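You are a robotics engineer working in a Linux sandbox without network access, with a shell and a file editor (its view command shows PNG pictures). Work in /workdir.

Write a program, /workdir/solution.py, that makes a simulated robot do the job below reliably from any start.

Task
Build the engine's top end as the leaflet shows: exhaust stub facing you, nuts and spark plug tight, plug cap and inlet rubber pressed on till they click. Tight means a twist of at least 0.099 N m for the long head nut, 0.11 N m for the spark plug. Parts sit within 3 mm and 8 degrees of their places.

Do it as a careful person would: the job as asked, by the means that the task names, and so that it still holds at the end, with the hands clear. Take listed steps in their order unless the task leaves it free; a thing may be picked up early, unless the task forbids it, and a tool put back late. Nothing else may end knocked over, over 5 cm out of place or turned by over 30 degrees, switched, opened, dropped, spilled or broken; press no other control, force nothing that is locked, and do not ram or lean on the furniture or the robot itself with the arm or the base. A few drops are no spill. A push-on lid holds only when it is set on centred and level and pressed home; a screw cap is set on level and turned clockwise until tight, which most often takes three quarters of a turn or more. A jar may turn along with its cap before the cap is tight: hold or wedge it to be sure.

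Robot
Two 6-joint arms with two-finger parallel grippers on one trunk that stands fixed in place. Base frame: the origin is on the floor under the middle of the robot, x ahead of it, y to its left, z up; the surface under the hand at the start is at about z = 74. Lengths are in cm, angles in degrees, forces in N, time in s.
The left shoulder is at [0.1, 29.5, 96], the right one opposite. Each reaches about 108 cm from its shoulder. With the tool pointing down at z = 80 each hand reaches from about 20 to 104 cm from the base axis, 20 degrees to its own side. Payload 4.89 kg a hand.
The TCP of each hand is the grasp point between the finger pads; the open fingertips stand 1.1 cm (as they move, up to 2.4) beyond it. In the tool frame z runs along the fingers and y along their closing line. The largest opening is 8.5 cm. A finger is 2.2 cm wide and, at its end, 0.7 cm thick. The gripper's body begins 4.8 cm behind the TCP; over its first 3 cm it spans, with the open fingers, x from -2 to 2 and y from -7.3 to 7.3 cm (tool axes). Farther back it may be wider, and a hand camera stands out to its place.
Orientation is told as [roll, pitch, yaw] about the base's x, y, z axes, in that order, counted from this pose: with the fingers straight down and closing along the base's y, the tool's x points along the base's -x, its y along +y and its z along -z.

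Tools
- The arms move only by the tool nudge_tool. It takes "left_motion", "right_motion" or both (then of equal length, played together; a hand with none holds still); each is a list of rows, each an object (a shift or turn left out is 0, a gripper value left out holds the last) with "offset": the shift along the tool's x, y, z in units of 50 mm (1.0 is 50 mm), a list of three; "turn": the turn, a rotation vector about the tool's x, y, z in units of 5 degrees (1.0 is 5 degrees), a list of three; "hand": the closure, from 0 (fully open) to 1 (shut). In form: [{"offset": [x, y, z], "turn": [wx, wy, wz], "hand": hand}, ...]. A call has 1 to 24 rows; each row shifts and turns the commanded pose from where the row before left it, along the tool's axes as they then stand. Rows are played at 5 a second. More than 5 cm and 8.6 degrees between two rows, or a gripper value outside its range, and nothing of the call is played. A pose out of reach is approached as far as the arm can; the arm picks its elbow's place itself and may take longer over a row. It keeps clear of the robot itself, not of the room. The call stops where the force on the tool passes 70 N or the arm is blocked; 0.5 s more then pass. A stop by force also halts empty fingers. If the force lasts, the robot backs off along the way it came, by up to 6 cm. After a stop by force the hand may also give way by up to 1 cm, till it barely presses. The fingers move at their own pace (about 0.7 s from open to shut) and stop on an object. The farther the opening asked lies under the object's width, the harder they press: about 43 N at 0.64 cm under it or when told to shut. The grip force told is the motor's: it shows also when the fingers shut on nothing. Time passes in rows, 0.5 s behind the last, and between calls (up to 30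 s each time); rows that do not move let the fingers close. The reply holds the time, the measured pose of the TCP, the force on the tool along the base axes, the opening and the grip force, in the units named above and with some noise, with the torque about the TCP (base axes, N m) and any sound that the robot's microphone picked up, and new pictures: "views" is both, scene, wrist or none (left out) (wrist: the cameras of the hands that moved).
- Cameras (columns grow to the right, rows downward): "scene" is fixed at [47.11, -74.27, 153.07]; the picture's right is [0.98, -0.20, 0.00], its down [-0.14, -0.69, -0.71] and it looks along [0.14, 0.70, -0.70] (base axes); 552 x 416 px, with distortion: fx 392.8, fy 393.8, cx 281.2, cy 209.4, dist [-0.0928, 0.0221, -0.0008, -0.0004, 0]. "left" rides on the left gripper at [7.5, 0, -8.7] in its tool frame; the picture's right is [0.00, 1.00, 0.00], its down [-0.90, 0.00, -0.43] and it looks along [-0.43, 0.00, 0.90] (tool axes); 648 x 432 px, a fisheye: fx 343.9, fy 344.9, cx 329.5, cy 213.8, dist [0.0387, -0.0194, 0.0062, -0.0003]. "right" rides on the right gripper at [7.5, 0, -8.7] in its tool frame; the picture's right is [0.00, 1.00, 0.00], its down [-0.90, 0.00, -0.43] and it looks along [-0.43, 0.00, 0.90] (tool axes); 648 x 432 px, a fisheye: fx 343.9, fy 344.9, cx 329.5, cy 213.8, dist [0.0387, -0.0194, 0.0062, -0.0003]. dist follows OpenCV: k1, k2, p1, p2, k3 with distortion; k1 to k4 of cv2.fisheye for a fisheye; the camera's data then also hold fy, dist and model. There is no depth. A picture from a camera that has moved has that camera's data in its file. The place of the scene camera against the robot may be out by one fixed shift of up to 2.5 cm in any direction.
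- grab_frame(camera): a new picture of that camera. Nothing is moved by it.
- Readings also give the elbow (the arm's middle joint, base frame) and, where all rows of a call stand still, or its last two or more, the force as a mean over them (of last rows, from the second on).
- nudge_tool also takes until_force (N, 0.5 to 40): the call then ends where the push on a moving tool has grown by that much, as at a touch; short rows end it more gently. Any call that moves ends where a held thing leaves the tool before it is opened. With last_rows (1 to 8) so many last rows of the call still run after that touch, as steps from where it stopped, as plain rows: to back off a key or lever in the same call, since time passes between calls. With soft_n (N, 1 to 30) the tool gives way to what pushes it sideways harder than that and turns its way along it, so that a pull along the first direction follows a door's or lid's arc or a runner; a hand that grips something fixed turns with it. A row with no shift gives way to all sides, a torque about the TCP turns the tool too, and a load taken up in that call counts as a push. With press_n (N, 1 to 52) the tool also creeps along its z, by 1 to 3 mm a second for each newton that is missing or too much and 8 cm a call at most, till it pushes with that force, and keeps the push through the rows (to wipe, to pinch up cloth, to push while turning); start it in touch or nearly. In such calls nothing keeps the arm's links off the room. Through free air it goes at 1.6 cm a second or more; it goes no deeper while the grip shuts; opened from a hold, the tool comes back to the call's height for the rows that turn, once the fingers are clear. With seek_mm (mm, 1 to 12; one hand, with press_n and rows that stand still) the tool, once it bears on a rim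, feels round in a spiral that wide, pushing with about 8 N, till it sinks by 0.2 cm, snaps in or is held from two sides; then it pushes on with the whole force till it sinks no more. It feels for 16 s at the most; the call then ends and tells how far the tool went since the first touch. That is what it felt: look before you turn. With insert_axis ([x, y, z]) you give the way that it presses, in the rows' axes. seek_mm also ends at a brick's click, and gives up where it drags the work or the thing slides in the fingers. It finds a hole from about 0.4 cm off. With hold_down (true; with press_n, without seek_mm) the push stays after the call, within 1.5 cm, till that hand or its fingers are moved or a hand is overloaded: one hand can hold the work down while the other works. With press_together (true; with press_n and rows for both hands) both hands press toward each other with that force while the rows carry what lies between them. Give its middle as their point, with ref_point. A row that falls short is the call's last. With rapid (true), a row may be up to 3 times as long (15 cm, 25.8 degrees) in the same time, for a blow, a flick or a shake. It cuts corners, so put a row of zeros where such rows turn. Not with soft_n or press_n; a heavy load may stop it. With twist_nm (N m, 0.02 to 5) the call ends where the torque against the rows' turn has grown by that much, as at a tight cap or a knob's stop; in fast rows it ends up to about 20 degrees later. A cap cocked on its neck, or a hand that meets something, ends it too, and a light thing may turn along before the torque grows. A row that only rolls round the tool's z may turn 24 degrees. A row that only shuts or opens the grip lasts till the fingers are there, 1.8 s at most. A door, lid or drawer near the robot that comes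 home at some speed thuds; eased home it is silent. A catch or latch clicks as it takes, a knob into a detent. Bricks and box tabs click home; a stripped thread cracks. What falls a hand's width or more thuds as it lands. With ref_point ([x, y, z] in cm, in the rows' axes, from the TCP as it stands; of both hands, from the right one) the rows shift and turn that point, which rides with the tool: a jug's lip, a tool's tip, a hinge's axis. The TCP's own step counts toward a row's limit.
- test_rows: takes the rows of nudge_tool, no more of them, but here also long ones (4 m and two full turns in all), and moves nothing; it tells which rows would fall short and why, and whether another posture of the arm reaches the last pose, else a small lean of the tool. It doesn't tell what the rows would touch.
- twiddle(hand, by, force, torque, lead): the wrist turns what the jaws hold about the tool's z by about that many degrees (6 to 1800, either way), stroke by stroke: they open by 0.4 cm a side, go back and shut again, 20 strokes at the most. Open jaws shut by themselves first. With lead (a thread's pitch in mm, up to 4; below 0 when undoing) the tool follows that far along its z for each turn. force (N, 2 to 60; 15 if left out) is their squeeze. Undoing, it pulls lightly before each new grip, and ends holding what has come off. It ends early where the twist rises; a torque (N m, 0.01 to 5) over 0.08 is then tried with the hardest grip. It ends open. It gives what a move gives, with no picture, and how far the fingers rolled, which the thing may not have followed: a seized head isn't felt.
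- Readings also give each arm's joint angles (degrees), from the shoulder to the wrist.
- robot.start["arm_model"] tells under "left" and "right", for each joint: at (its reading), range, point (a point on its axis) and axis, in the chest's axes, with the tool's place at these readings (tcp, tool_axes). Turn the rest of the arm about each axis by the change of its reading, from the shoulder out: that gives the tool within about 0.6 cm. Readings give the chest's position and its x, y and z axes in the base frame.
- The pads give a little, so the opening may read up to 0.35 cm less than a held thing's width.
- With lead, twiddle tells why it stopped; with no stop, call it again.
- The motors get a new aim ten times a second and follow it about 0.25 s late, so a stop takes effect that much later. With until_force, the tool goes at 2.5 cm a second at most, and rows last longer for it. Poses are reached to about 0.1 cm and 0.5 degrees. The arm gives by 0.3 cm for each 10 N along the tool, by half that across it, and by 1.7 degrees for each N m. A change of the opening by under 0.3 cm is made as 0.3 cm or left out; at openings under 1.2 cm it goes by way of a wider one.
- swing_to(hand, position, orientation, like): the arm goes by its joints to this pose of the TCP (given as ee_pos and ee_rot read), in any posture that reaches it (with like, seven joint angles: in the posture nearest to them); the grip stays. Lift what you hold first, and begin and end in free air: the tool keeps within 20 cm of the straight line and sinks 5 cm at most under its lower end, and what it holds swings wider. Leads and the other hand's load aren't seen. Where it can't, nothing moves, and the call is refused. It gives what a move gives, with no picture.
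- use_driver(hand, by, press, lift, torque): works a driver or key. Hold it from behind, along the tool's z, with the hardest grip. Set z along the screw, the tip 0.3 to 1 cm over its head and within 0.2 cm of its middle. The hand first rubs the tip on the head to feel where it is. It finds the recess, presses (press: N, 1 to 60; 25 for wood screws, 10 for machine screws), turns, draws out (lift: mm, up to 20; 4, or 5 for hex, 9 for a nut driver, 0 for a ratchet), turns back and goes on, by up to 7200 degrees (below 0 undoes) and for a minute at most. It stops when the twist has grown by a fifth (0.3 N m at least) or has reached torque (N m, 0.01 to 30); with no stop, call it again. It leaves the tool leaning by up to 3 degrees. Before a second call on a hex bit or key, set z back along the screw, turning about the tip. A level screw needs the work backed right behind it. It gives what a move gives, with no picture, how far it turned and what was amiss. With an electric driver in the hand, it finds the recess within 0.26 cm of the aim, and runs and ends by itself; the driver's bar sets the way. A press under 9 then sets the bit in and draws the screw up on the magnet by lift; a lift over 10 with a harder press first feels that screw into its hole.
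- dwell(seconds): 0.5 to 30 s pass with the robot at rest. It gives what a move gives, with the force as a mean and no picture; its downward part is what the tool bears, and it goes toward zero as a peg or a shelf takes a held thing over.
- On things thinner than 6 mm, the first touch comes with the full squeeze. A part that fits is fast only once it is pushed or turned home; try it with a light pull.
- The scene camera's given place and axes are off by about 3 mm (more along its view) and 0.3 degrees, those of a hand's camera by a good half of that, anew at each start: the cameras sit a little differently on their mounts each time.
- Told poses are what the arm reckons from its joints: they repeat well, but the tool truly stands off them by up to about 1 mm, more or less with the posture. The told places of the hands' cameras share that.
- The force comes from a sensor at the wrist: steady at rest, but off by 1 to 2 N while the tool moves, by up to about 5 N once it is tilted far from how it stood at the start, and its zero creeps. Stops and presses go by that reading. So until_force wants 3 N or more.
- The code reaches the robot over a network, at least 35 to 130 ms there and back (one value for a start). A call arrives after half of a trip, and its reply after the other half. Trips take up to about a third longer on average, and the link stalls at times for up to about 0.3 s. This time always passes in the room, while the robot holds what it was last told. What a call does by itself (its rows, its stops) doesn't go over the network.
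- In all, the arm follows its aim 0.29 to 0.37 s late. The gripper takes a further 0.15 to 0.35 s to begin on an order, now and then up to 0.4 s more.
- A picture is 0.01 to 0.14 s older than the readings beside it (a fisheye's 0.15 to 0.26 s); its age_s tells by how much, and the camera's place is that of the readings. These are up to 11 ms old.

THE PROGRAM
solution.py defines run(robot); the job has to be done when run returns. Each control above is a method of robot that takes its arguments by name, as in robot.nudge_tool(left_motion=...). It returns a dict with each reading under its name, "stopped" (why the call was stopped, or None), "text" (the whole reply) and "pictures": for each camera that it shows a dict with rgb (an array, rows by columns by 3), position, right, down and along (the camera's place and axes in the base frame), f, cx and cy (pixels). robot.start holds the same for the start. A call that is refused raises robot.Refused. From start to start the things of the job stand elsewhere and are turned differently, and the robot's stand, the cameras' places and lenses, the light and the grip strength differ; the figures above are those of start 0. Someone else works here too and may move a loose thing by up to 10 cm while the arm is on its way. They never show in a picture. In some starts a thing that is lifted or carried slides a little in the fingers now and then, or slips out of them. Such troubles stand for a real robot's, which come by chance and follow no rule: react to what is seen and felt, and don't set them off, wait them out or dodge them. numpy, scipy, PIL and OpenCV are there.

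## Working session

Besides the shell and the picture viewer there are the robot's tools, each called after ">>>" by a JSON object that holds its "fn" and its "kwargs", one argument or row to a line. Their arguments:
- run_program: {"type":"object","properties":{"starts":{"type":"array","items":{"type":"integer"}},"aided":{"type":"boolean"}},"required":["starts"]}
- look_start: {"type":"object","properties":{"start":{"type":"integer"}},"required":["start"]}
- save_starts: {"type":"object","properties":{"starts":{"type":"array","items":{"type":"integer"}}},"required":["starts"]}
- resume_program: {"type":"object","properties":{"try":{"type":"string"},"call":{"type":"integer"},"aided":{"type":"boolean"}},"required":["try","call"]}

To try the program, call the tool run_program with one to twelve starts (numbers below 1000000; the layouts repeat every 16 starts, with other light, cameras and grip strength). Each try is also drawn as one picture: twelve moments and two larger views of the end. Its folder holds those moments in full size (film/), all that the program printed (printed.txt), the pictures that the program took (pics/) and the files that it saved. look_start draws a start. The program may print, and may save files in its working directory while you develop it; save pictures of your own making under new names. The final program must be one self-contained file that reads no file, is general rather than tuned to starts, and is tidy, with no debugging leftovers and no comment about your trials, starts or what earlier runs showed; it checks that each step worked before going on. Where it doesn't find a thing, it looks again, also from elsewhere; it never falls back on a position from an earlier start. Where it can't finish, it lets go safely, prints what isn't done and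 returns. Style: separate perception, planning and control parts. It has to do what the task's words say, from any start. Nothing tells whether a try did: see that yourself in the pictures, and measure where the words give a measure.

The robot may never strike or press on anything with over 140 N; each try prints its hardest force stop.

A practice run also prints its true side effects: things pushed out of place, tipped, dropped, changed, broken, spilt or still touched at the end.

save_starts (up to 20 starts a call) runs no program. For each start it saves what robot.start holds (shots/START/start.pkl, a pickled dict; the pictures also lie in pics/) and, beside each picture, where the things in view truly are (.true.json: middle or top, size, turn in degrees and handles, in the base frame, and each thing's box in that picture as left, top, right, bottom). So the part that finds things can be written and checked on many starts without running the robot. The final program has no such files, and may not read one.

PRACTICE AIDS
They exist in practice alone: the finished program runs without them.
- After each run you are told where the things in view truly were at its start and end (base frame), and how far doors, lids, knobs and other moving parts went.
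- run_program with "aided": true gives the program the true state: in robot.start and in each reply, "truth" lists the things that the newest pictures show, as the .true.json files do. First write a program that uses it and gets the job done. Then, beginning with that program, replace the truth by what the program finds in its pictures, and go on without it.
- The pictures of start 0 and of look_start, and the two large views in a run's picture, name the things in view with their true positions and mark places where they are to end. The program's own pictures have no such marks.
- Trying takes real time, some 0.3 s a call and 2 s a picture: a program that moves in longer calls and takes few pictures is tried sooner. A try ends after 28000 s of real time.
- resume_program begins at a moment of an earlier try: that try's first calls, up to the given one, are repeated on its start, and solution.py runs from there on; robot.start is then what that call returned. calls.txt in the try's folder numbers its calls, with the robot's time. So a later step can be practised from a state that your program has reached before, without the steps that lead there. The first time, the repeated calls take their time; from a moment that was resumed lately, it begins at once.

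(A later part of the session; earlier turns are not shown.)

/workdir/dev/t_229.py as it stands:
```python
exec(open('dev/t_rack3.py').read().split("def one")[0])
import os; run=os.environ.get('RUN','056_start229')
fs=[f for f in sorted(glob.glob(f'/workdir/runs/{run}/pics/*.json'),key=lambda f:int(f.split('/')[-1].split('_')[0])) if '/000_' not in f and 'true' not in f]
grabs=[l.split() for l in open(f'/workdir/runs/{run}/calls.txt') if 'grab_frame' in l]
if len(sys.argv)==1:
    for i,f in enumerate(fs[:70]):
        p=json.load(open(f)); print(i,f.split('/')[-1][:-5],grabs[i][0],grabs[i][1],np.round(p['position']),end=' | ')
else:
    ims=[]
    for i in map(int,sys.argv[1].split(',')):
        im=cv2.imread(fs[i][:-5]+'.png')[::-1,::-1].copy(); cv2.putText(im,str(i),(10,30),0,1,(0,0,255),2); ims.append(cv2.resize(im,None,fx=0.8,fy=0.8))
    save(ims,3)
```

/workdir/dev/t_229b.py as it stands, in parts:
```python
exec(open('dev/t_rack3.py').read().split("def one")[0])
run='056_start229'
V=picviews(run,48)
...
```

>>> {"fn": "run_program", "kwargs": {
  "starts": [234,235,236,237,239,240,241,242,243,244,245,246]
}}

```text
start 234: the program ran to its end; ended at 1936 s after 947 calls; force stops 0; side effects: none; picture: runs/057_start234/film.png
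truly, at the start (base frame, cm): green base gasket middle [86.1, 23.7, 75.8], turned -82.0 degrees; copper head gasket middle [84.1, 37.6, 75.8], turned -82.0 degrees; cylinder barrel middle [56.1, 13.4, 77.4], turned 160.0 degrees; cylinder head middle [64.9, 32.6, 75.3], turned -123.0 degrees; dowel sleeve middle [72.9, 16.1, 74.8], turned -84.0 degrees; dowel sleeve middle [63.0, -2.8, 74.8], turned 145.0 degrees; head washer middle [66.0, -22.0, 75.8], turned -90.0 degrees; head washer middle [66.0, -27.5, 75.8], turned -90.0 degrees; head washer middle [66.0, -33.0, 75.8], turned -90.0 degrees; head washer middle [66.0, -38.5, 75.8], turned -90.0 degrees; long head nut middle [87.4, -44.6, 74.6], turned 112.0 degrees; long head nut middle [85.2, -9.1, 74.6], turned 85.0 degrees; long head nut middle [60.6, -14.8, 74.6], turned -13.0 degrees; long head nut middle [64.9, -12.2, 74.6], turned 96.0 degrees; spark plug middle [76.6, -25.4, 75.9], turned -164.0 degrees; red plug cap middle [69.9, -47.2, 75.0], turned 145.0 degrees
truly, at the end (base frame, cm): green base gasket middle [74.6, 3.0, 87.9], turned -89.0 degrees; cylinder barrel middle [73.2, 3.0, 91.4], turned -89.0 degrees; cylinder head middle [74.4, 3.0, 96.3], turned -90.0 degrees; head washer middle [71.6, 5.9, 96.3], turned -93.0 degrees; head washer middle [71.5, 0.1, 96.3], turned -90.0 degrees; head washer middle [77.4, 5.9, 96.3], turned -90.0 degrees; long head nut middle [71.6, 5.9, 97.8], turned -102.0 degrees; long head nut middle [71.6, 0.1, 97.8], turned -39.0 degrees; long head nut middle [77.4, 5.9, 97.8], turned -107.0 degrees; long head nut middle [77.4, 0.1, 97.8], turned 86.0 degrees; spark plug middle [74.4, 3.0, 99.3], turned -106.0 degrees; red plug cap middle [74.4, 3.0, 101.4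], turned 151.0 degrees; inlet rubber middle [74.5, -6.8, 87.5], turned -108.0 degrees
The top end is built.

start 235: the program ran to its end; ended at 2353 s after 1103 calls; force stops 0; side effects: none; picture: runs/057_start235/film.png
truly, at the start (base frame, cm): green base gasket middle [79.5, 22.7, 75.8], turned -87.0 degrees; copper head gasket middle [78.9, 36.7, 75.8], turned -87.0 degrees; cylinder barrel middle [60.5, 18.2, 77.4], turned 112.0 degrees; cylinder head middle [64.4, 35.4, 75.3], turned -100.0 degrees; dowel sleeve middle [90.5, -6.6, 74.8], turned 90.0 degrees; dowel sleeve middle [84.7, -37.7, 74.8], turned 10.0 degrees; head washer middle [63.4, -21.6, 75.8], turned -92.0 degrees; head washer middle [63.2, -27.1, 75.8], turned -92.0 degrees; head washer middle [63.0, -32.6, 75.8], turned -92.0 degrees; head washer middle [62.8, -38.1, 75.8], turned -92.0 degrees; long head nut middle [82.2, -3.5, 74.6], turned -6.0 degrees; long head nut middle [90.0, -23.4, 74.6], turned -44.0 degrees; long head nut middle [83.5, -20.2, 74.6], turned -14.0 degrees; long head nut middle [67.0, -6.4, 74.6], turned 163.0 degrees; spark plug middle [88.1, 5.9, 75.0], turned 161.0 degrees; red plug cap middle [88.6, -13.9, 75.0], turned 122.0 degrees
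truly, at the end (base frame, cm): green base gasket middle [74.5, 3.0, 87.9], turned -90.0 degrees; cylinder barrel middle [73.3, 3.0, 91.4], turned -90.0 degrees; cylinder head middle [74.6, 2.9, 96.3], turned -90.0 degrees; head washer middle [71.6, 5.8, 96.3], turned -92.0 degrees; head washer middle [77.4, 5.8, 96.3], turned 89.0 degrees; head washer middle [71.6, 0.1, 96.3], turned -91.0 degrees; long head nut middle [71.6, 0.1, 97.8], turned 109.0 degrees; long head nut middle [71.6, 5.9, 97.8], turned -99.0 degrees; long head nut middle [77.4, 0.1, 97.8], turned 98.0 degrees; long head nut middle [77.4, 5.9, 97.8], turned -45.0 degrees; spark plug middle [74.6, 2.9, 99.3], turned 60.0 degrees; red plug cap middle [74.6, 2.9, 101.4], turned 66.0 degrees; inlet rubber middle [74.5, -6.8, 87.5], turned -36.0 degrees
Trying again: the fingers missed the barrel.
Trying again: the right arm did not get through (stopped in row 9 (right hand): the held thing left the tool; the commanded pose is now the measured one).
Trying again: the fingers met something on their way down.
Trying again: the right arm did not get through (stopped in row 15 (right hand): the held thing left the tool; the commanded pose is now the measured one).
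The top end is built.

start 236: the program ran to its end; ended at 2060 s after 944 calls; force stops 1, the hardest at 80 N; side effects: none; picture: runs/057_start236/film.png
truly, at the start (base frame, cm): green base gasket middle [85.8, 21.5, 75.8], turned -85.0 degrees; copper head gasket middle [84.7, 35.5, 75.8], turned -85.0 degrees; cylinder barrel middle [58.2, 3.5, 77.4], turned -97.0 degrees; cylinder head middle [66.9, 21.5, 75.3], turned 45.0 degrees; dowel sleeve middle [66.7, -32.3, 75.7], turned -155.0 degrees; dowel sleeve middle [88.2, -28.0, 74.8], turned 137.0 degrees; head washer middle [68.4, -16.8, 75.8], turned -108.0 degrees; head washer middle [66.7, -22.0, 75.8], turned -108.0 degrees; head washer middle [65.0, -27.2, 75.8], turned -108.0 degrees; head washer middle [63.3, -32.5, 75.8], turned -108.0 degrees; long head nut middle [60.5, -6.1, 74.6], turned 160.0 degrees; long head nut middle [72.0, -44.3, 74.6], turned 159.0 degrees; long head nut middle [72.7, -22.3, 75.5], turned 73.0 degrees; long head nut middle [76.7, -29.1, 75.5], turned 112.0 degrees; spark plug middle [88.8, -1.6, 75.0], turned -107.0 degrees; red plug cap middle [85.3, -30.6, 75.0], turned 53.0 degrees
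truly, at the end (base frame, cm): green base gasket middle [74.5, 3.0, 87.9], turned -88.0 degrees; cylinder barrel middle [73.2, 3.0, 91.4], turned -88.0 degrees; cylinder head middle [74.5, 2.9, 96.3], turned -90.0 degrees; head washer middle [71.6, 5.9, 96.3], turned 86.0 degrees; head washer middle [77.4, 0.1, 96.3], turned -94.0 degrees; head washer middle [71.6, 0.1, 96.3], turned -96.0 degrees; long head nut middle [71.6, 0.1, 97.8], turned 76.0 degrees; long head nut middle [71.6, 5.9, 97.8], turned -98.0 degrees; long head nut middle [77.4, 0.1, 97.8], turned -96.0 degrees; long head nut middle [77.4, 5.9, 97.8], turned -104.0 degrees; spark plug middle [74.5, 2.9, 99.3], turned -76.0 degrees; red plug cap middle [74.5, 2.9, 101.4], turned -91.0 degrees; inlet rubber middle [74.5, -6.8, 87.5], turned -91.0 degrees
The top end is built.

start 237: the program ran to its end; ended at 2794 s after 1259 calls; force stops 0; side effects: none; picture: runs/057_start237/film.png
truly, at the start (base frame, cm): green base gasket middle [94.9, 20.2, 75.8], turned -68.0 degrees; copper head gasket middle [89.8, 33.2, 75.8], turned -68.0 degrees; cylinder barrel middle [68.8, 11.2, 77.4], turned 84.0 degrees; cylinder head middle [72.1, 30.3, 75.3], turned 112.0 degrees; dowel sleeve middle [64.6, -42.0, 75.7], turned -167.0 degrees; dowel sleeve middle [81.7, -15.1, 74.8], turned 34.0 degrees; head washer middle [75.1, -24.2, 75.8], turned -92.0 degrees; head washer middle [74.9, -29.7, 75.8], turned -92.0 degrees; head washer middle [74.7, -35.2, 75.8], turned -92.0 degrees; head washer middle [74.5, -40.7, 75.8], turned -92.0 degrees; long head nut middle [74.0, -5.3, 74.6], turned 22.0 degrees; long head nut middle [94.8, -7.6, 74.6], turned -126.0 degrees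; long head nut middle [78.3, -44.6, 75.5], turned -89.0 degrees; long head nut middle [90.3, -34.9, 75.5], turned -42.0 degrees; spark plug middle [84.8, -34.3, 75.9], turned -2.0 degrees; red plug cap middle [75.6, -14.8, 75.0], turned 136.0 degrees
truly, at the end (base frame, cm): green base gasket middle [84.5, 3.0, 87.9], turned 0.0 degrees; cylinder barrel middle [83.2, 3.0, 91.4], turned -90.0 degrees; cylinder head middle [84.4, 3.0, 96.3], turned -90.0 degrees; head washer middle [81.6, 5.9, 96.3], turned 89.0 degrees; head washer middle [87.3, 0.1, 96.3], turned 88.0 degrees; head washer middle [87.4, 5.9, 96.3], turned 91.0 degrees; head washer middle [81.6, 0.1, 96.3], turned -88.0 degrees; long head nut middle [81.6, 0.1, 97.8], turned 10.0 degrees; long head nut middle [87.4, 0.1, 97.8], turned -90.0 degrees; long head nut middle [81.6, 5.9, 97.8], turned -93.0 degrees; long head nut middle [87.4, 5.9, 97.8], turned -98.0 degrees; spark plug middle [84.4, 3.0, 99.3], turned -88.0 degrees; red plug cap middle [84.4, 3.0, 101.4], turned -165.0 degrees; inlet rubber middle [84.5, -6.8, 87.5], turned 152.0 degrees
Trying again: the right arm did not get through (stopped in row 22 (right hand): the held thing left the tool; the commanded pose is now the measured one).
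Trying again: the washer is not where it seemed to be.
Trying again: the fingers missed the washer.
Trying again: the fingers missed the washer.
Trying again: the head nut has turned in the fingers.
The top end is built.

start 239: the program ran to its end; ended at 1994 s after 974 calls; force stops 0; side effects: none; picture: runs/057_start239/film.png
truly, at the start (base frame, cm): green base gasket middle [83.0, 22.5, 75.8], turned -90.0 degrees; copper head gasket middle [83.0, 36.5, 75.8], turned -90.0 degrees; cylinder barrel middle [64.2, 22.9, 77.4], turned 90.0 degrees; cylinder head middle [62.3, 38.1, 75.3], turned 75.0 degrees; dowel sleeve middle [59.3, 10.2, 74.8], turned -26.0 degrees; dowel sleeve middle [85.0, -37.6, 75.7], turned 74.0 degrees; head washer middle [69.2, -23.0, 75.8], turned -90.0 degrees; head washer middle [69.3, -28.5, 75.8], turned -90.0 degrees; head washer middle [69.3, -34.0, 75.8], turned -90.0 degrees; head washer middle [69.4, -39.5, 75.8], turned -90.0 degrees; long head nut middle [74.0, -41.6, 75.5], turned 19.0 degrees; long head nut middle [59.6, -3.3, 74.6], turned 143.0 degrees; long head nut middle [53.6, -25.0, 74.6], turned 118.0 degrees; long head nut middle [86.0, -13.1, 74.6], turned 179.0 degrees; spark plug middle [88.2, 4.2, 75.0], turned -150.0 degrees; red plug cap middle [87.1, -27.9, 75.9], turned 74.0 degrees
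truly, at the end (base frame, cm): green base gasket middle [74.4, 3.0, 87.9], turned -90.0 degrees; cylinder barrel middle [73.3, 3.0, 91.4], turned -91.0 degrees; cylinder head middle [74.6, 2.9, 96.3], turned 89.0 degrees; head washer middle [71.6, 5.9, 96.3], turned -92.0 degrees; head washer middle [71.6, 0.1, 96.3], turned -92.0 degrees; head washer middle [77.4, 5.9, 96.3], turned -87.0 degrees; long head nut middle [71.6, 5.9, 97.8], turned -101.0 degrees; long head nut middle [77.4, 5.9, 97.8], turned -105.0 degrees; long head nut middle [77.4, 0.1, 97.8], turned 79.0 degrees; long head nut middle [71.6, 0.1, 97.8], turned -119.0 degrees; spark plug middle [74.6, 2.9, 99.3], turned 107.0 degrees; red plug cap middle [74.6, 2.9, 101.4], turned -101.0 degrees; inlet rubber middle [74.5, -6.8, 87.5], turned 117.0 degrees
Trying again: the fingers missed the green gasket.
The top end is built.

start 240: the program ran to its end; ended at 2115 s after 1005 calls; force stops 1, the hardest at 70 N; side effects: none; picture: runs/057_start240/film.png
truly, at the start (base frame, cm): green base gasket middle [76.5, 23.3, 75.8], turned -76.0 degrees; copper head gasket middle [73.1, 36.9, 75.8], turned -76.0 degrees; cylinder barrel middle [54.4, 16.9, 77.4], turned -113.0 degrees; cylinder head middle [55.7, 35.2, 75.3], turned 46.0 degrees; dowel sleeve middle [78.3, -27.1, 75.7], turned 19.0 degrees; dowel sleeve middle [45.9, -21.7, 74.8], turned 155.0 degrees; head washer middle [67.4, -27.8, 75.8], turned -82.0 degrees; head washer middle [68.2, -33.2, 75.8], turned -82.0 degrees; head washer middle [69.0, -38.6, 75.8], turned -82.0 degrees; head washer middle [69.8, -44.1, 75.8], turned -82.0 degrees; long head nut middle [50.7, -21.2, 74.6], turned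 38.0 degrees; long head nut middle [78.8, -5.7, 74.6], turned -177.0 degrees; long head nut middle [56.9, -8.5, 74.6], turned 151.0 degrees; long head nut middle [83.3, -4.1, 74.6], turned 151.0 degrees; spark plug middle [60.9, 2.5, 75.0], turned 165.0 degrees; red plug cap middle [59.3, -40.5, 75.9], turned -47.0 degrees
truly, at the end (base frame, cm): green base gasket middle [69.5, 3.0, 87.9], turned -90.0 degrees; cylinder barrel middle [68.2, 3.0, 91.4], turned -90.0 degrees; cylinder head middle [69.4, 3.0, 96.3], turned 90.0 degrees; head washer middle [66.6, 5.9, 96.3], turned 88.0 degrees; head washer middle [72.4, 5.9, 96.3], turned 90.0 degrees; head washer middle [66.5, 0.1, 96.3], turned 89.0 degrees; long head nut middle [72.4, 5.9, 97.8], turned -105.0 degrees; long head nut middle [66.6, 0.1, 97.8], turned -99.0 degrees; long head nut middle [66.6, 5.9, 97.8], turned -101.0 degrees; long head nut middle [72.4, 0.1, 97.8], turned -98.0 degrees; spark plug middle [69.4, 3.0, 99.3], turned 61.0 degrees; red plug cap middle [69.4, 3.0, 101.4], turned -104.0 degrees; inlet rubber middle [69.5, -6.8, 87.5], turned -37.0 degrees
Trying again: the inlet rubber slipped out.
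The top end is built.

start 241: the program ran to its end; ended at 2423 s after 1066 calls; force stops 0; side effects: none; picture: runs/057_start241/film.png
truly, at the start (base frame, cm): green base gasket middle [87.1, 20.5, 75.8], turned -94.0 degrees; copper head gasket middle [88.1, 34.4, 75.8], turned -94.0 degrees; cylinder barrel middle [65.3, 16.6, 77.4], turned -162.0 degrees; cylinder head middle [67.7, 37.0, 75.3], turned 176.0 degrees; dowel sleeve middle [68.7, -24.7, 75.7], turned 47.0 degrees; dowel sleeve middle [63.1, -6.2, 74.8], turned -151.0 degrees; head washer middle [71.5, -21.0, 75.8], turned -90.0 degrees; head washer middle [71.6, -26.5, 75.8], turned -90.0 degrees; head washer middle [71.6, -32.0, 75.8], turned -90.0 degrees; head washer middle [71.6, -37.5, 75.8], turned -90.0 degrees; long head nut middle [62.9, -47.8, 74.6], turned -65.0 degrees; long head nut middle [80.8, -17.7, 75.5], turned 91.0 degrees; long head nut middle [85.3, -44.4, 74.6], turned -93.0 degrees; spark plug middle [56.3, -17.3, 75.0], turned 105.0 degrees; red plug cap middle [83.3, -16.0, 75.6], turned 147.0 degrees; inlet rubber middle [59.6, -35.9, 76.0], turned -156.0 degrees
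truly, at the end (base frame, cm): green base gasket middle [79.5, 3.0, 87.9], turned -88.0 degrees; cylinder barrel middle [78.3, 2.9, 91.4], turned -88.0 degrees; cylinder head middle [79.4, 2.9, 96.3], turned 90.0 degrees; head washer middle [76.6, 0.1, 96.3], turned -92.0 degrees; head washer middle [82.4, 5.9, 96.3], turned -93.0 degrees; head washer middle [82.4, 0.0, 96.3], turned 87.0 degrees; head washer middle [76.6, 5.9, 96.3], turned -94.0 degrees; long head nut middle [76.6, 0.1, 97.8], turned 77.0 degrees; long head nut middle [76.6, 5.9, 97.8], turned -99.0 degrees; long head nut middle [82.4, 0.1, 97.8], turned -101.0 degrees; long head nut middle [82.4, 5.9, 97.8], turned -104.0 degrees; spark plug middle [79.4, 2.9, 99.3], turned -180.0 degrees; red plug cap middle [79.4, 2.9, 101.4], turned -38.0 degrees; inlet rubber middle [79.5, -6.8, 87.5], turned -117.0 degrees
Trying again: the fingers missed the dowel.
Trying again: the fingers met something on their way down.
Trying again: the fingers met something on their way down.
Trying again: the fingers met something on their way down.
Trying again: the fingers met something on their way down.
Trying again: the fingers met something on their way down.
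The top end is built.

start 242: the program ran to its end; ended at 2052 s after 977 calls; force stops 0; side effects: none; picture: runs/057_start242/film.png
truly, at the start (base frame, cm): green base gasket middle [83.8, 23.7, 75.8], turned -97.0 degrees; copper head gasket middle [85.5, 37.6, 75.8], turned -97.0 degrees; cylinder barrel middle [63.2, 18.1, 77.4], turned -108.0 degrees; cylinder head middle [64.9, 33.3, 75.3], turned -42.0 degrees; dowel sleeve middle [67.1, -6.7, 74.6], turned 90.0 degrees; dowel sleeve middle [88.8, -39.4, 75.7], turned -174.0 degrees; head washer middle [74.8, -25.4, 75.8], turned -109.0 degrees; head washer middle [73.0, -30.6, 75.8], turned -109.0 degrees; head washer middle [71.2, -35.8, 75.8], turned -109.0 degrees; head washer middle [69.4, -41.0, 75.8], turned -109.0 degrees; long head nut middle [54.1, -1.4, 74.6], turned -12.0 degrees; long head nut middle [87.3, -26.9, 75.5], turned -117.0 degrees; long head nut middle [64.8, -42.0, 75.5], turned 37.0 degrees; long head nut middle [57.4, -7.0, 74.6], turned 123.0 degrees; spark plug middle [85.6, 9.1, 75.0], turned 31.0 degrees; red plug cap middle [69.8, -47.0, 75.0], turned -100.0 degrees
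truly, at the end (base frame, cm): green base gasket middle [74.5, 3.0, 87.9], turned -90.0 degrees; cylinder barrel middle [73.2, 3.0, 91.4], turned -90.0 degrees; cylinder head middle [74.5, 2.9, 96.3], turned -90.0 degrees; head washer middle [77.4, 5.8, 96.3], turned 89.0 degrees; head washer middle [71.6, 0.1, 96.3], turned -89.0 degrees; head washer middle [71.6, 5.9, 96.3], turned -92.0 degrees; long head nut middle [77.4, 5.9, 97.8], turned -106.0 degrees; long head nut middle [77.4, 0.1, 97.8], turned -95.0 degrees; long head nut middle [71.6, 0.1, 97.8], turned -101.0 degrees; long head nut middle [71.6, 5.9, 97.8], turned -98.0 degrees; spark plug middle [74.5, 2.9, 99.3], turned 90.0 degrees; red plug cap middle [74.5, 2.9, 101.4], turned -144.0 degrees; inlet rubber middle [74.5, -6.8, 87.5], turned -72.0 degrees
The top end is built.

start 243: the program ran to its end; ended at 1944 s after 930 calls; force stops 1, the hardest at 70 N; side effects: none; picture: runs/057_start243/film.png
truly, at the start (base frame, cm): green base gasket middle [84.6, 19.4, 75.8], turned -87.0 degrees; copper head gasket middle [83.9, 33.4, 75.8], turned -87.0 degrees; cylinder barrel middle [63.0, 8.7, 77.4], turned 127.0 degrees; cylinder head middle [64.8, 25.6, 75.3], turned 173.0 degrees; dowel sleeve middle [83.5, -27.7, 75.7], turned -100.0 degrees; dowel sleeve middle [84.7, -32.0, 75.7], turned 0.0 degrees; head washer middle [71.4, -20.2, 75.8], turned -84.0 degrees; head washer middle [71.9, -25.6, 75.8], turned -84.0 degrees; head washer middle [72.5, -31.1, 75.8], turned -84.0 degrees; head washer middle [73.0, -36.6, 75.8], turned -84.0 degrees; long head nut middle [75.6, -25.6, 75.5], turned 40.0 degrees; long head nut middle [81.7, -39.4, 75.5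], turned -58.0 degrees; long head nut middle [62.5, -21.5, 75.5], turned 9.0 degrees; long head nut middle [89.5, -45.2, 74.6], turned -16.0 degrees; spark plug middle [68.1, -31.7, 75.9], turned -26.0 degrees; red plug cap middle [56.6, -37.8, 75.0], turned 7.0 degrees
truly, at the end (base frame, cm): green base gasket middle [74.5, 3.0, 87.9], turned -90.0 degrees; cylinder barrel middle [73.3, 3.0, 91.4], turned -90.0 degrees; cylinder head middle [74.5, 3.0, 96.3], turned 89.0 degrees; head washer middle [71.6, 5.9, 96.3], turned -89.0 degrees; head washer middle [77.4, 0.1, 96.3], turned -94.0 degrees; head washer middle [71.6, 0.1, 96.3], turned 101.0 degrees; long head nut middle [77.4, 0.1, 97.8], turned -99.0 degrees; long head nut middle [71.6, 0.1, 97.8], turned 74.0 degrees; long head nut middle [71.6, 5.9, 97.8], turned -99.0 degrees; spark plug middle [74.5, 3.0, 99.3], turned -76.0 degrees; red plug cap middle [74.5, 3.0, 101.4], turned -108.0 degrees; inlet rubber middle [74.5, -6.8, 87.5], turned -145.0 degrees
The top end is built.

start 244: the program ran to its end; ended at 2350 s after 1097 calls; force stops 0; side effects: none; picture: runs/057_start244/film.png
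truly, at the start (base frame, cm): green base gasket middle [80.5, 23.6, 75.8], turned -86.0 degrees; copper head gasket middle [79.5, 37.6, 75.8], turned -86.0 degrees; cylinder barrel middle [63.0, 20.4, 77.4], turned -127.0 degrees; cylinder head middle [64.0, 36.4, 75.3], turned -131.0 degrees; dowel sleeve middle [62.6, -6.5, 74.8], turned 108.0 degrees; dowel sleeve middle [66.9, 3.9, 74.8], turned 123.0 degrees; head washer middle [66.0, -22.0, 75.8], turned -90.0 degrees; head washer middle [66.0, -27.5, 75.8], turned -90.0 degrees; head washer middle [66.0, -33.0, 75.8], turned -90.0 degrees; head washer middle [66.0, -38.5, 75.8], turned -90.0 degrees; long head nut middle [68.8, -41.2, 75.5], turned 179.0 degrees; long head nut middle [66.1, -9.2, 74.6], turned 149.0 degrees; long head nut middle [66.3, -15.2, 74.6], turned -147.0 degrees; long head nut middle [58.6, -13.9, 74.6], turned -70.0 degrees; spark plug middle [74.3, -47.5, 75.0], turned 78.0 degrees; red plug cap middle [82.8, -43.9, 75.5], turned -108.0 degrees
truly, at the end (base frame, cm): green base gasket middle [74.5, 3.0, 87.9], turned -90.0 degrees; cylinder barrel middle [73.2, 3.0, 91.4], turned -90.0 degrees; cylinder head middle [74.5, 3.0, 96.3], turned -91.0 degrees; head washer middle [71.6, 5.9, 96.3], turned -91.0 degrees; head washer middle [77.4, 0.1, 96.3], turned -91.0 degrees; head washer middle [77.4, 5.8, 96.3], turned -90.0 degrees; head washer middle [71.6, 0.1, 96.3], turned -90.0 degrees; long head nut middle [71.6, 5.9, 97.8], turned -99.0 degrees; long head nut middle [77.4, 5.9, 97.8], turned 27.0 degrees; long head nut middle [71.6, 0.1, 97.8], turned 78.0 degrees; long head nut middle [77.4, 0.1, 97.8], turned 85.0 degrees; spark plug middle [74.5, 3.0, 99.3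], turned -34.0 degrees; red plug cap middle [74.5, 3.0, 101.4], turned -114.0 degrees; inlet rubber middle [74.5, -6.8, 87.5], turned -164.0 degrees
Trying again: the right arm did not get through (stopped in row 24 (right hand): the held thing left the tool; the commanded pose is now the measured one).
Trying again: the barrel has moved.
Trying again: the left arm did not get through (stopped in row 10 (left hand): the held thing left the tool; the commanded pose is now the measured one).
Trying again: the spark plug slipped out.
Trying again: the spark plug is not where it seemed to be.
The top end is built.

start 245: the program ran to its end; ended at 2736 s after 1441 calls; force stops 0; side effects: none; picture: runs/057_start245/film.png
truly, at the start (base frame, cm): green base gasket middle [90.6, 22.8, 75.8], turned -88.0 degrees; copper head gasket middle [90.0, 36.8, 75.8], turned -88.0 degrees; cylinder barrel middle [70.2, 22.2, 77.4], turned -164.0 degrees; cylinder head middle [71.3, 39.0, 75.3], turned -116.0 degrees; dowel sleeve middle [66.4, 0.7, 74.8], turned 141.0 degrees; dowel sleeve middle [62.7, -29.2, 74.8], turned -41.0 degrees; head washer middle [76.0, -22.0, 75.8], turned -90.0 degrees; head washer middle [76.0, -27.5, 75.8], turned -90.0 degrees; head washer middle [76.0, -33.0, 75.8], turned -90.0 degrees; head washer middle [76.0, -38.5, 75.8], turned -90.0 degrees; long head nut middle [78.5, -2.0, 75.4], turned -178.0 degrees; long head nut middle [71.5, -34.3, 75.5], turned 79.0 degrees; long head nut middle [73.0, -4.0, 74.6], turned 120.0 degrees; long head nut middle [95.6, -18.7, 74.6], turned 21.0 degrees; spark plug middle [89.2, -38.0, 75.9], turned -150.0 degrees; red plug cap middle [65.1, -13.9, 75.0], turned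 -49.0 degrees
truly, at the end (base frame, cm): green base gasket middle [84.5, 3.0, 87.9], turned 0.0 degrees; cylinder barrel middle [83.3, 3.0, 91.4], turned -90.0 degrees; cylinder head middle [84.5, 3.0, 96.3], turned 90.0 degrees; head washer middle [81.6, 5.9, 96.3], turned -92.0 degrees; head washer middle [87.3, 0.1, 96.3], turned 90.0 degrees; head washer middle [87.4, 5.9, 96.3], turned -89.0 degrees; head washer middle [81.5, 0.1, 96.3], turned 89.0 degrees; long head nut middle [81.6, 0.1, 97.8], turned 79.0 degrees; long head nut middle [87.4, 5.9, 97.8], turned -101.0 degrees; long head nut middle [81.6, 5.9, 97.8], turned -98.0 degrees; long head nut middle [87.4, 0.1, 97.8], turned -38.0 degrees; spark plug middle [84.5, 3.0, 99.3], turned -104.0 degrees; red plug cap middle [84.5, 3.0, 101.4], turned -13.0 degrees; inlet rubber middle [84.5, -6.8, 87.5], turned -116.0 degrees
The top end is built.

start 246: the program ran to its end; ended at 2911 s after 875 calls; force stops 0; side effects: dowel on the floor; picture: runs/057_start246/film.png
truly, at the start (base frame, cm): green base gasket middle [74.1, 23.9, 75.8], turned -79.0 degrees; copper head gasket middle [71.4, 37.6, 75.8], turned -79.0 degrees; cylinder barrel middle [83.6, 8.1, 77.4], turned -173.0 degrees; cylinder head middle [54.7, 12.3, 75.3], turned 106.0 degrees; dowel sleeve middle [56.8, -4.2, 74.8], turned -112.0 degrees; dowel sleeve middle [79.4, -19.7, 75.7], turned 146.0 degrees; head washer middle [61.0, -22.0, 75.8], turned -90.0 degrees; head washer middle [61.0, -27.5, 75.8], turned -90.0 degrees; head washer middle [61.0, -33.0, 75.8], turned -90.0 degrees; head washer middle [61.0, -38.5, 75.8], turned -90.0 degrees; long head nut middle [48.3, -5.5, 74.6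], turned -7.0 degrees; long head nut middle [74.8, -17.4, 75.2], turned 90.0 degrees; long head nut middle [52.4, -8.4, 74.6], turned -59.0 degrees; long head nut middle [48.5, -22.5, 74.6], turned -116.0 degrees; spark plug middle [66.8, -25.3, 75.9], turned 99.0 degrees; red plug cap middle [83.1, -31.3, 75.0], turned -49.0 degrees
truly, at the end (base frame, cm): green base gasket middle [74.1, 23.9, 75.8], turned -79.0 degrees; copper head gasket middle [71.4, 37.6, 75.8], turned -79.0 degrees; cylinder barrel middle [83.6, 8.1, 77.4], turned -173.0 degrees; cylinder head middle [54.7, 12.3, 75.3], turned 106.0 degrees; dowel sleeve middle [66.6, 5.9, 88.1], turned 45.0 degrees; head washer middle [61.0, -22.0, 75.8], turned -90.0 degrees; head washer middle [61.0, -27.5, 75.8], turned -90.0 degrees; head washer middle [61.0, -33.0, 75.8], turned -90.0 degrees; head washer middle [61.0, -38.5, 75.8], turned -90.0 degrees; long head nut middle [48.3, -5.5, 74.6], turned -7.0 degrees; long head nut middle [74.8, -17.4, 75.2], turned 90.0 degrees; long head nut middle [52.4, -8.4, 74.6], turned -59.0 degrees; long head nut middle [48.5, -22.5, 74.6], turned -116.0 degrees; spark plug middle [66.8, -25.3, 75.9], turned 99.0 degrees; red plug cap middle [83.1, -31.3, 75.0], turned -49.0 degrees; inlet rubber middle [69.5, -6.8, 87.5], turned -22.0 degrees
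Trying again: the inlet rubber slipped out.
Trying again: the right arm did not get through (stopped in row 23 (right hand): the held thing left the tool; the commanded pose is now the measured one).
Trying again: the dowel is not where it seemed to be.
Trying again: the dowel cannot be taken there.
Trying again: the dowel is not where it seemed to be.
Trying again: the dowel cannot be taken there.
Trying again: the dowel is not where it seemed to be.
Trying again: the dowel is not where it seemed to be.
Trying again: the dowel is not where it seemed to be.
Trying again: the dowel is not where it seemed to be.
Trying again: the dowel is not where it seemed to be.
Trying again: the dowel is not where it seemed to be.
Trying again: the dowel cannot be taken there.
Trying again: the dowel is not where it seemed to be.
Trying again: the dowel is not where it seemed to be.
Trying again: the dowel cannot be taken there.
Trying again: the dowel is not where it seemed to be.
Trying again: the dowel is not where it seemed to be.
Trying again: the dowel cannot be taken there.
Stopped: no dowel was found. Not done: dowel, green gasket, barrel, copper gasket, head, washer, washer, washer, washer, head nut, head nut, head nut, head nut, spark plug, plug cap.
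```

```bash
cd /workdir; cmp solution.py runs/057_start246/solution.py && echo same; sed -i "s/^run='056_start229'/import os; run=os.environ.get('RUN','056_start229')/" dev/t_229.py; RUN=057_start246 python3 dev/t_229.py | tr '|' '\n' | sed -n 10,50p | tr '\n' '|'; ls runs/057_start243/film
```

```text
same
 9 036_right 30 46.0 [ 45. -39. 118.] | 10 040_right 33 80.8 [ 66. -36.  93.] | 11 044_right 36 86.0 [ 72. -24.  93.] | 12 048_right 39 95.1 [ 72. -24.  93.] | 13 058_right 47 108.2 [ 72. -24.  92.] | 14 064_right 52 119.2 [ 72. -24.  93.] | 15 068_right 55 124.6 [ 79. -36.  93.] | 16 072_right 58 134.0 [ 79. -28.  93.] | 17 081_right 66 144.9 [ 79. -28.  93.] | 18 086_right 70 156.9 [ 66. -13. 101.] | 19 094_right 77 168.1 [ 66. -13. 107.] | 20 105_right 86 191.8 [ 53. -11.  92.] | 21 110_right 90 201.8 [53.  3. 92.] | 22 113_right 93 210.1 [58. -2. 94.] | 23 121_right 100 219.6 [58. -2. 94.] | 24 132_left 109 249.4 [49. 17. 92.] | 25 136_left 112 255.7 [61. 10. 92.] | 26 140_left 115 269.3 [48.  1. 98.] | 27 143_left 118 274.4 [34. 10. 91.] | 28 147_left 121 302.1 [62. 14. 93.] | 29 150_left 124 307.1 [74. 25. 93.] | 30 153_left 127 316.9 [79. 13. 99.] | 31 158_left 131 327.5 [60. 24. 98.] | 32 162_left 134 347.6 [74. 14. 92.] | 33 165_left 137 353.1 [82. 22. 92.] | 34 170_left 141 380.3 [ 38.  14. 114.] | 35 173_left 144 387.3 [ 72.  24. 114.] | 36 176_left 147 391.5 [ 69.  45. 114.] | 37 179_left 150 396.5 [ 40.  38. 114.] | 38 184_right 154 404.9 [ 40.  -8. 114.] | 39 187_right 157 410.0 [ 72. -10. 114.] | 40 190_right 160 414.6 [ 64. -32. 114.] | 41 193_right 163 419.7 [ 40. -32. 114.] | 42 198_left 167 427.1 [ 45.  24. 100.] | 43 201_left 170 431.1 [ 59.  32. 100.] | 44 204_left 173 435.6 [ 53.  10. 100.] | 45 207_left 176 439.7 [ 67.  18. 100.] | 46 211_left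 179 446.2 [ 47. -12. 100.] | 47 215_left 183 457.7 [ 61.  -3. 100.] | 48 221_left 188 473.5 [ 79.   8. 100.] | 49 226_right 192 514.4 [ 73. -24.  93.] |00_0s.png
01_38s.png
02_135s.png
03_199s.png
04_321s.png
05_447s.png
06_693s.png
07_955s.png
08_1184s.png
09_1383s.png
10_1708s.png
11_1944s.png
```

View /workdir/runs/057_start243/film.png

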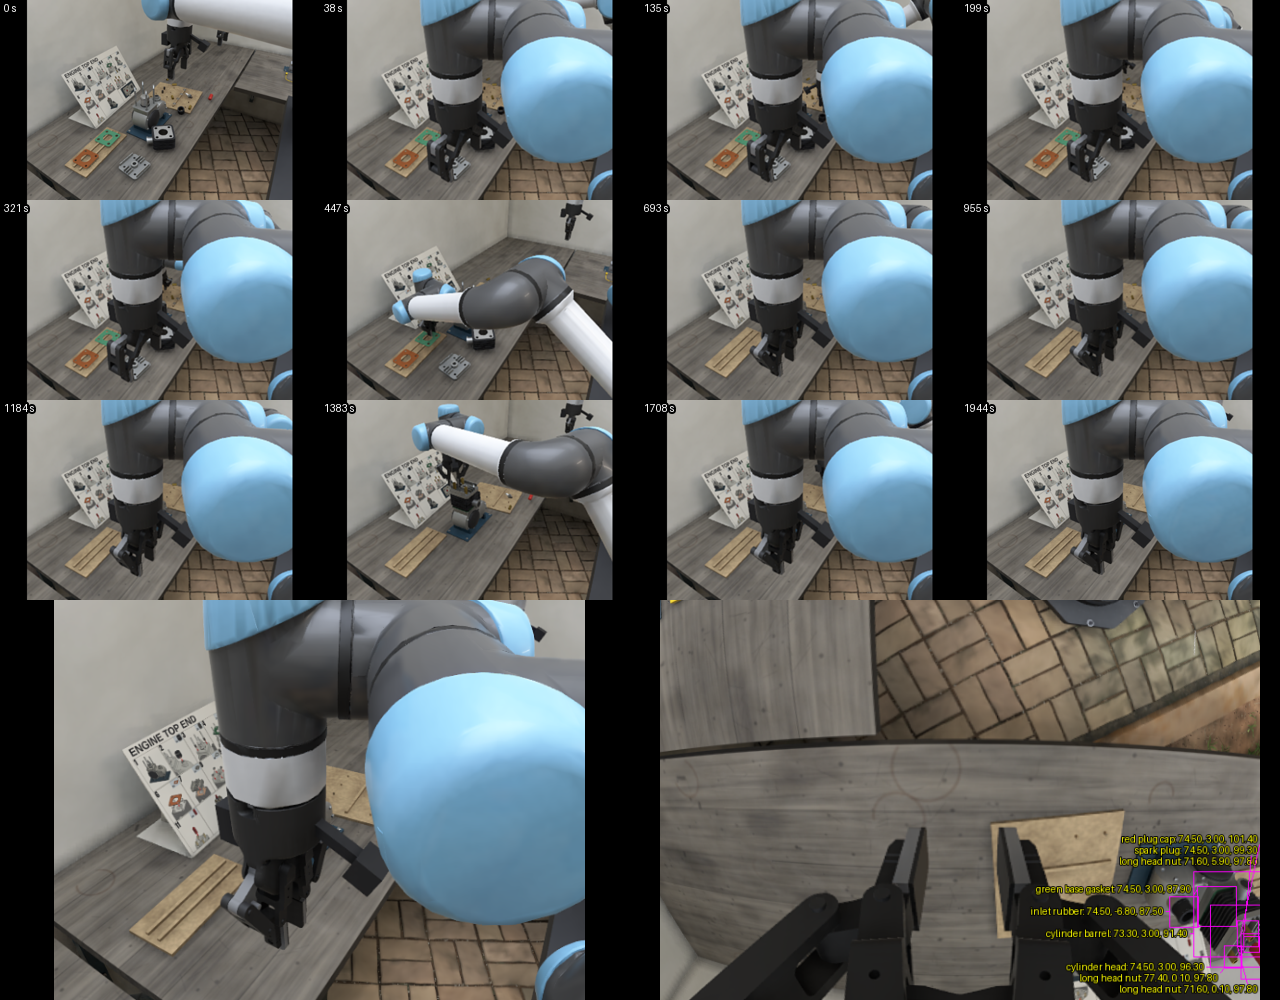

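```bash
cd /workdir && cmp solution.py runs/057_start246/solution.py && echo same && python3 -c "import ast;ast.parse(open('solution.py').read());print('ok')" && ls runs/057_start243/pics | tail -12 && tail -30 runs/057_start243/printed.txt && RUN=057_start243 timeout 60 python3 dev/t_229.py -3,-2,-1; ls -la v/a.png
```

```text
same
ok
906_right.json
906_right.png
959_right.json
959_right.png
962_right.json
962_right.png
967_right.json
967_right.png
974_right.json
974_right.png
978_right.json
978_right.png
The top end is built.
-rw-r--r-- 1 agent agent 736263 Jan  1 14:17 v/a.png
```

View /workdir/v/a.png

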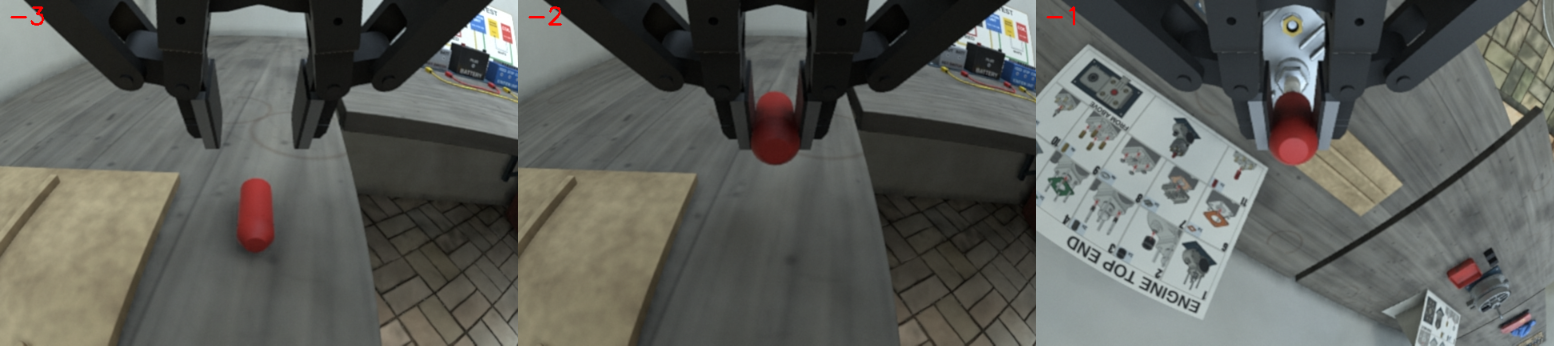

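```bash
cd /workdir && RUN=057_start243 timeout 60 python3 dev/t_229.py -12,-11,-10,-9,-8,-7,-6,-5,-4; ls runs/057_start243; ls runs/057_start243/film; ls runs/057_start243/pics | grep png | tail -16
```

```text
calls.txt
film
film.png
pics
printed.txt
solution.py
00_0s.png
01_38s.png
02_135s.png
03_199s.png
04_321s.png
05_447s.png
06_693s.png
07_955s.png
08_1184s.png
09_1383s.png
10_1708s.png
11_1944s.png
778_left.png
782_left.png
789_left.png
793_left.png
801_left.png
877_right.png
880_right.png
885_right.png
892_right.png
896_right.png
906_right.png
959_right.png
962_right.png
967_right.png
974_right.png
978_right.png
```

View /workdir/v/a.png

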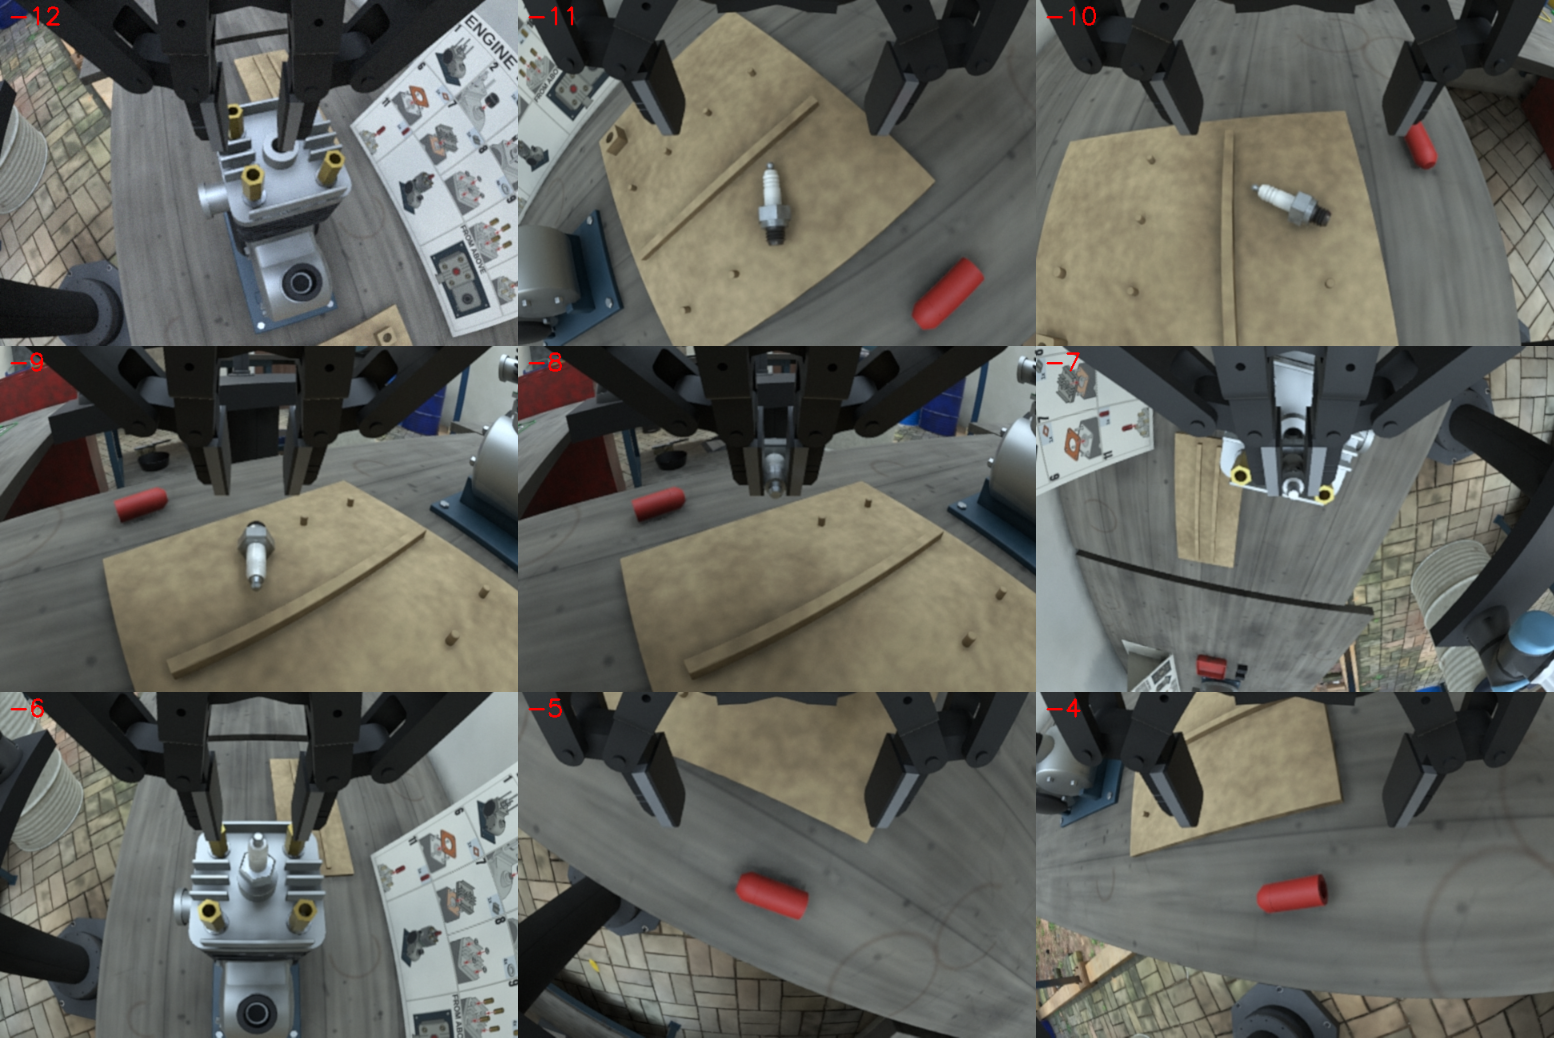

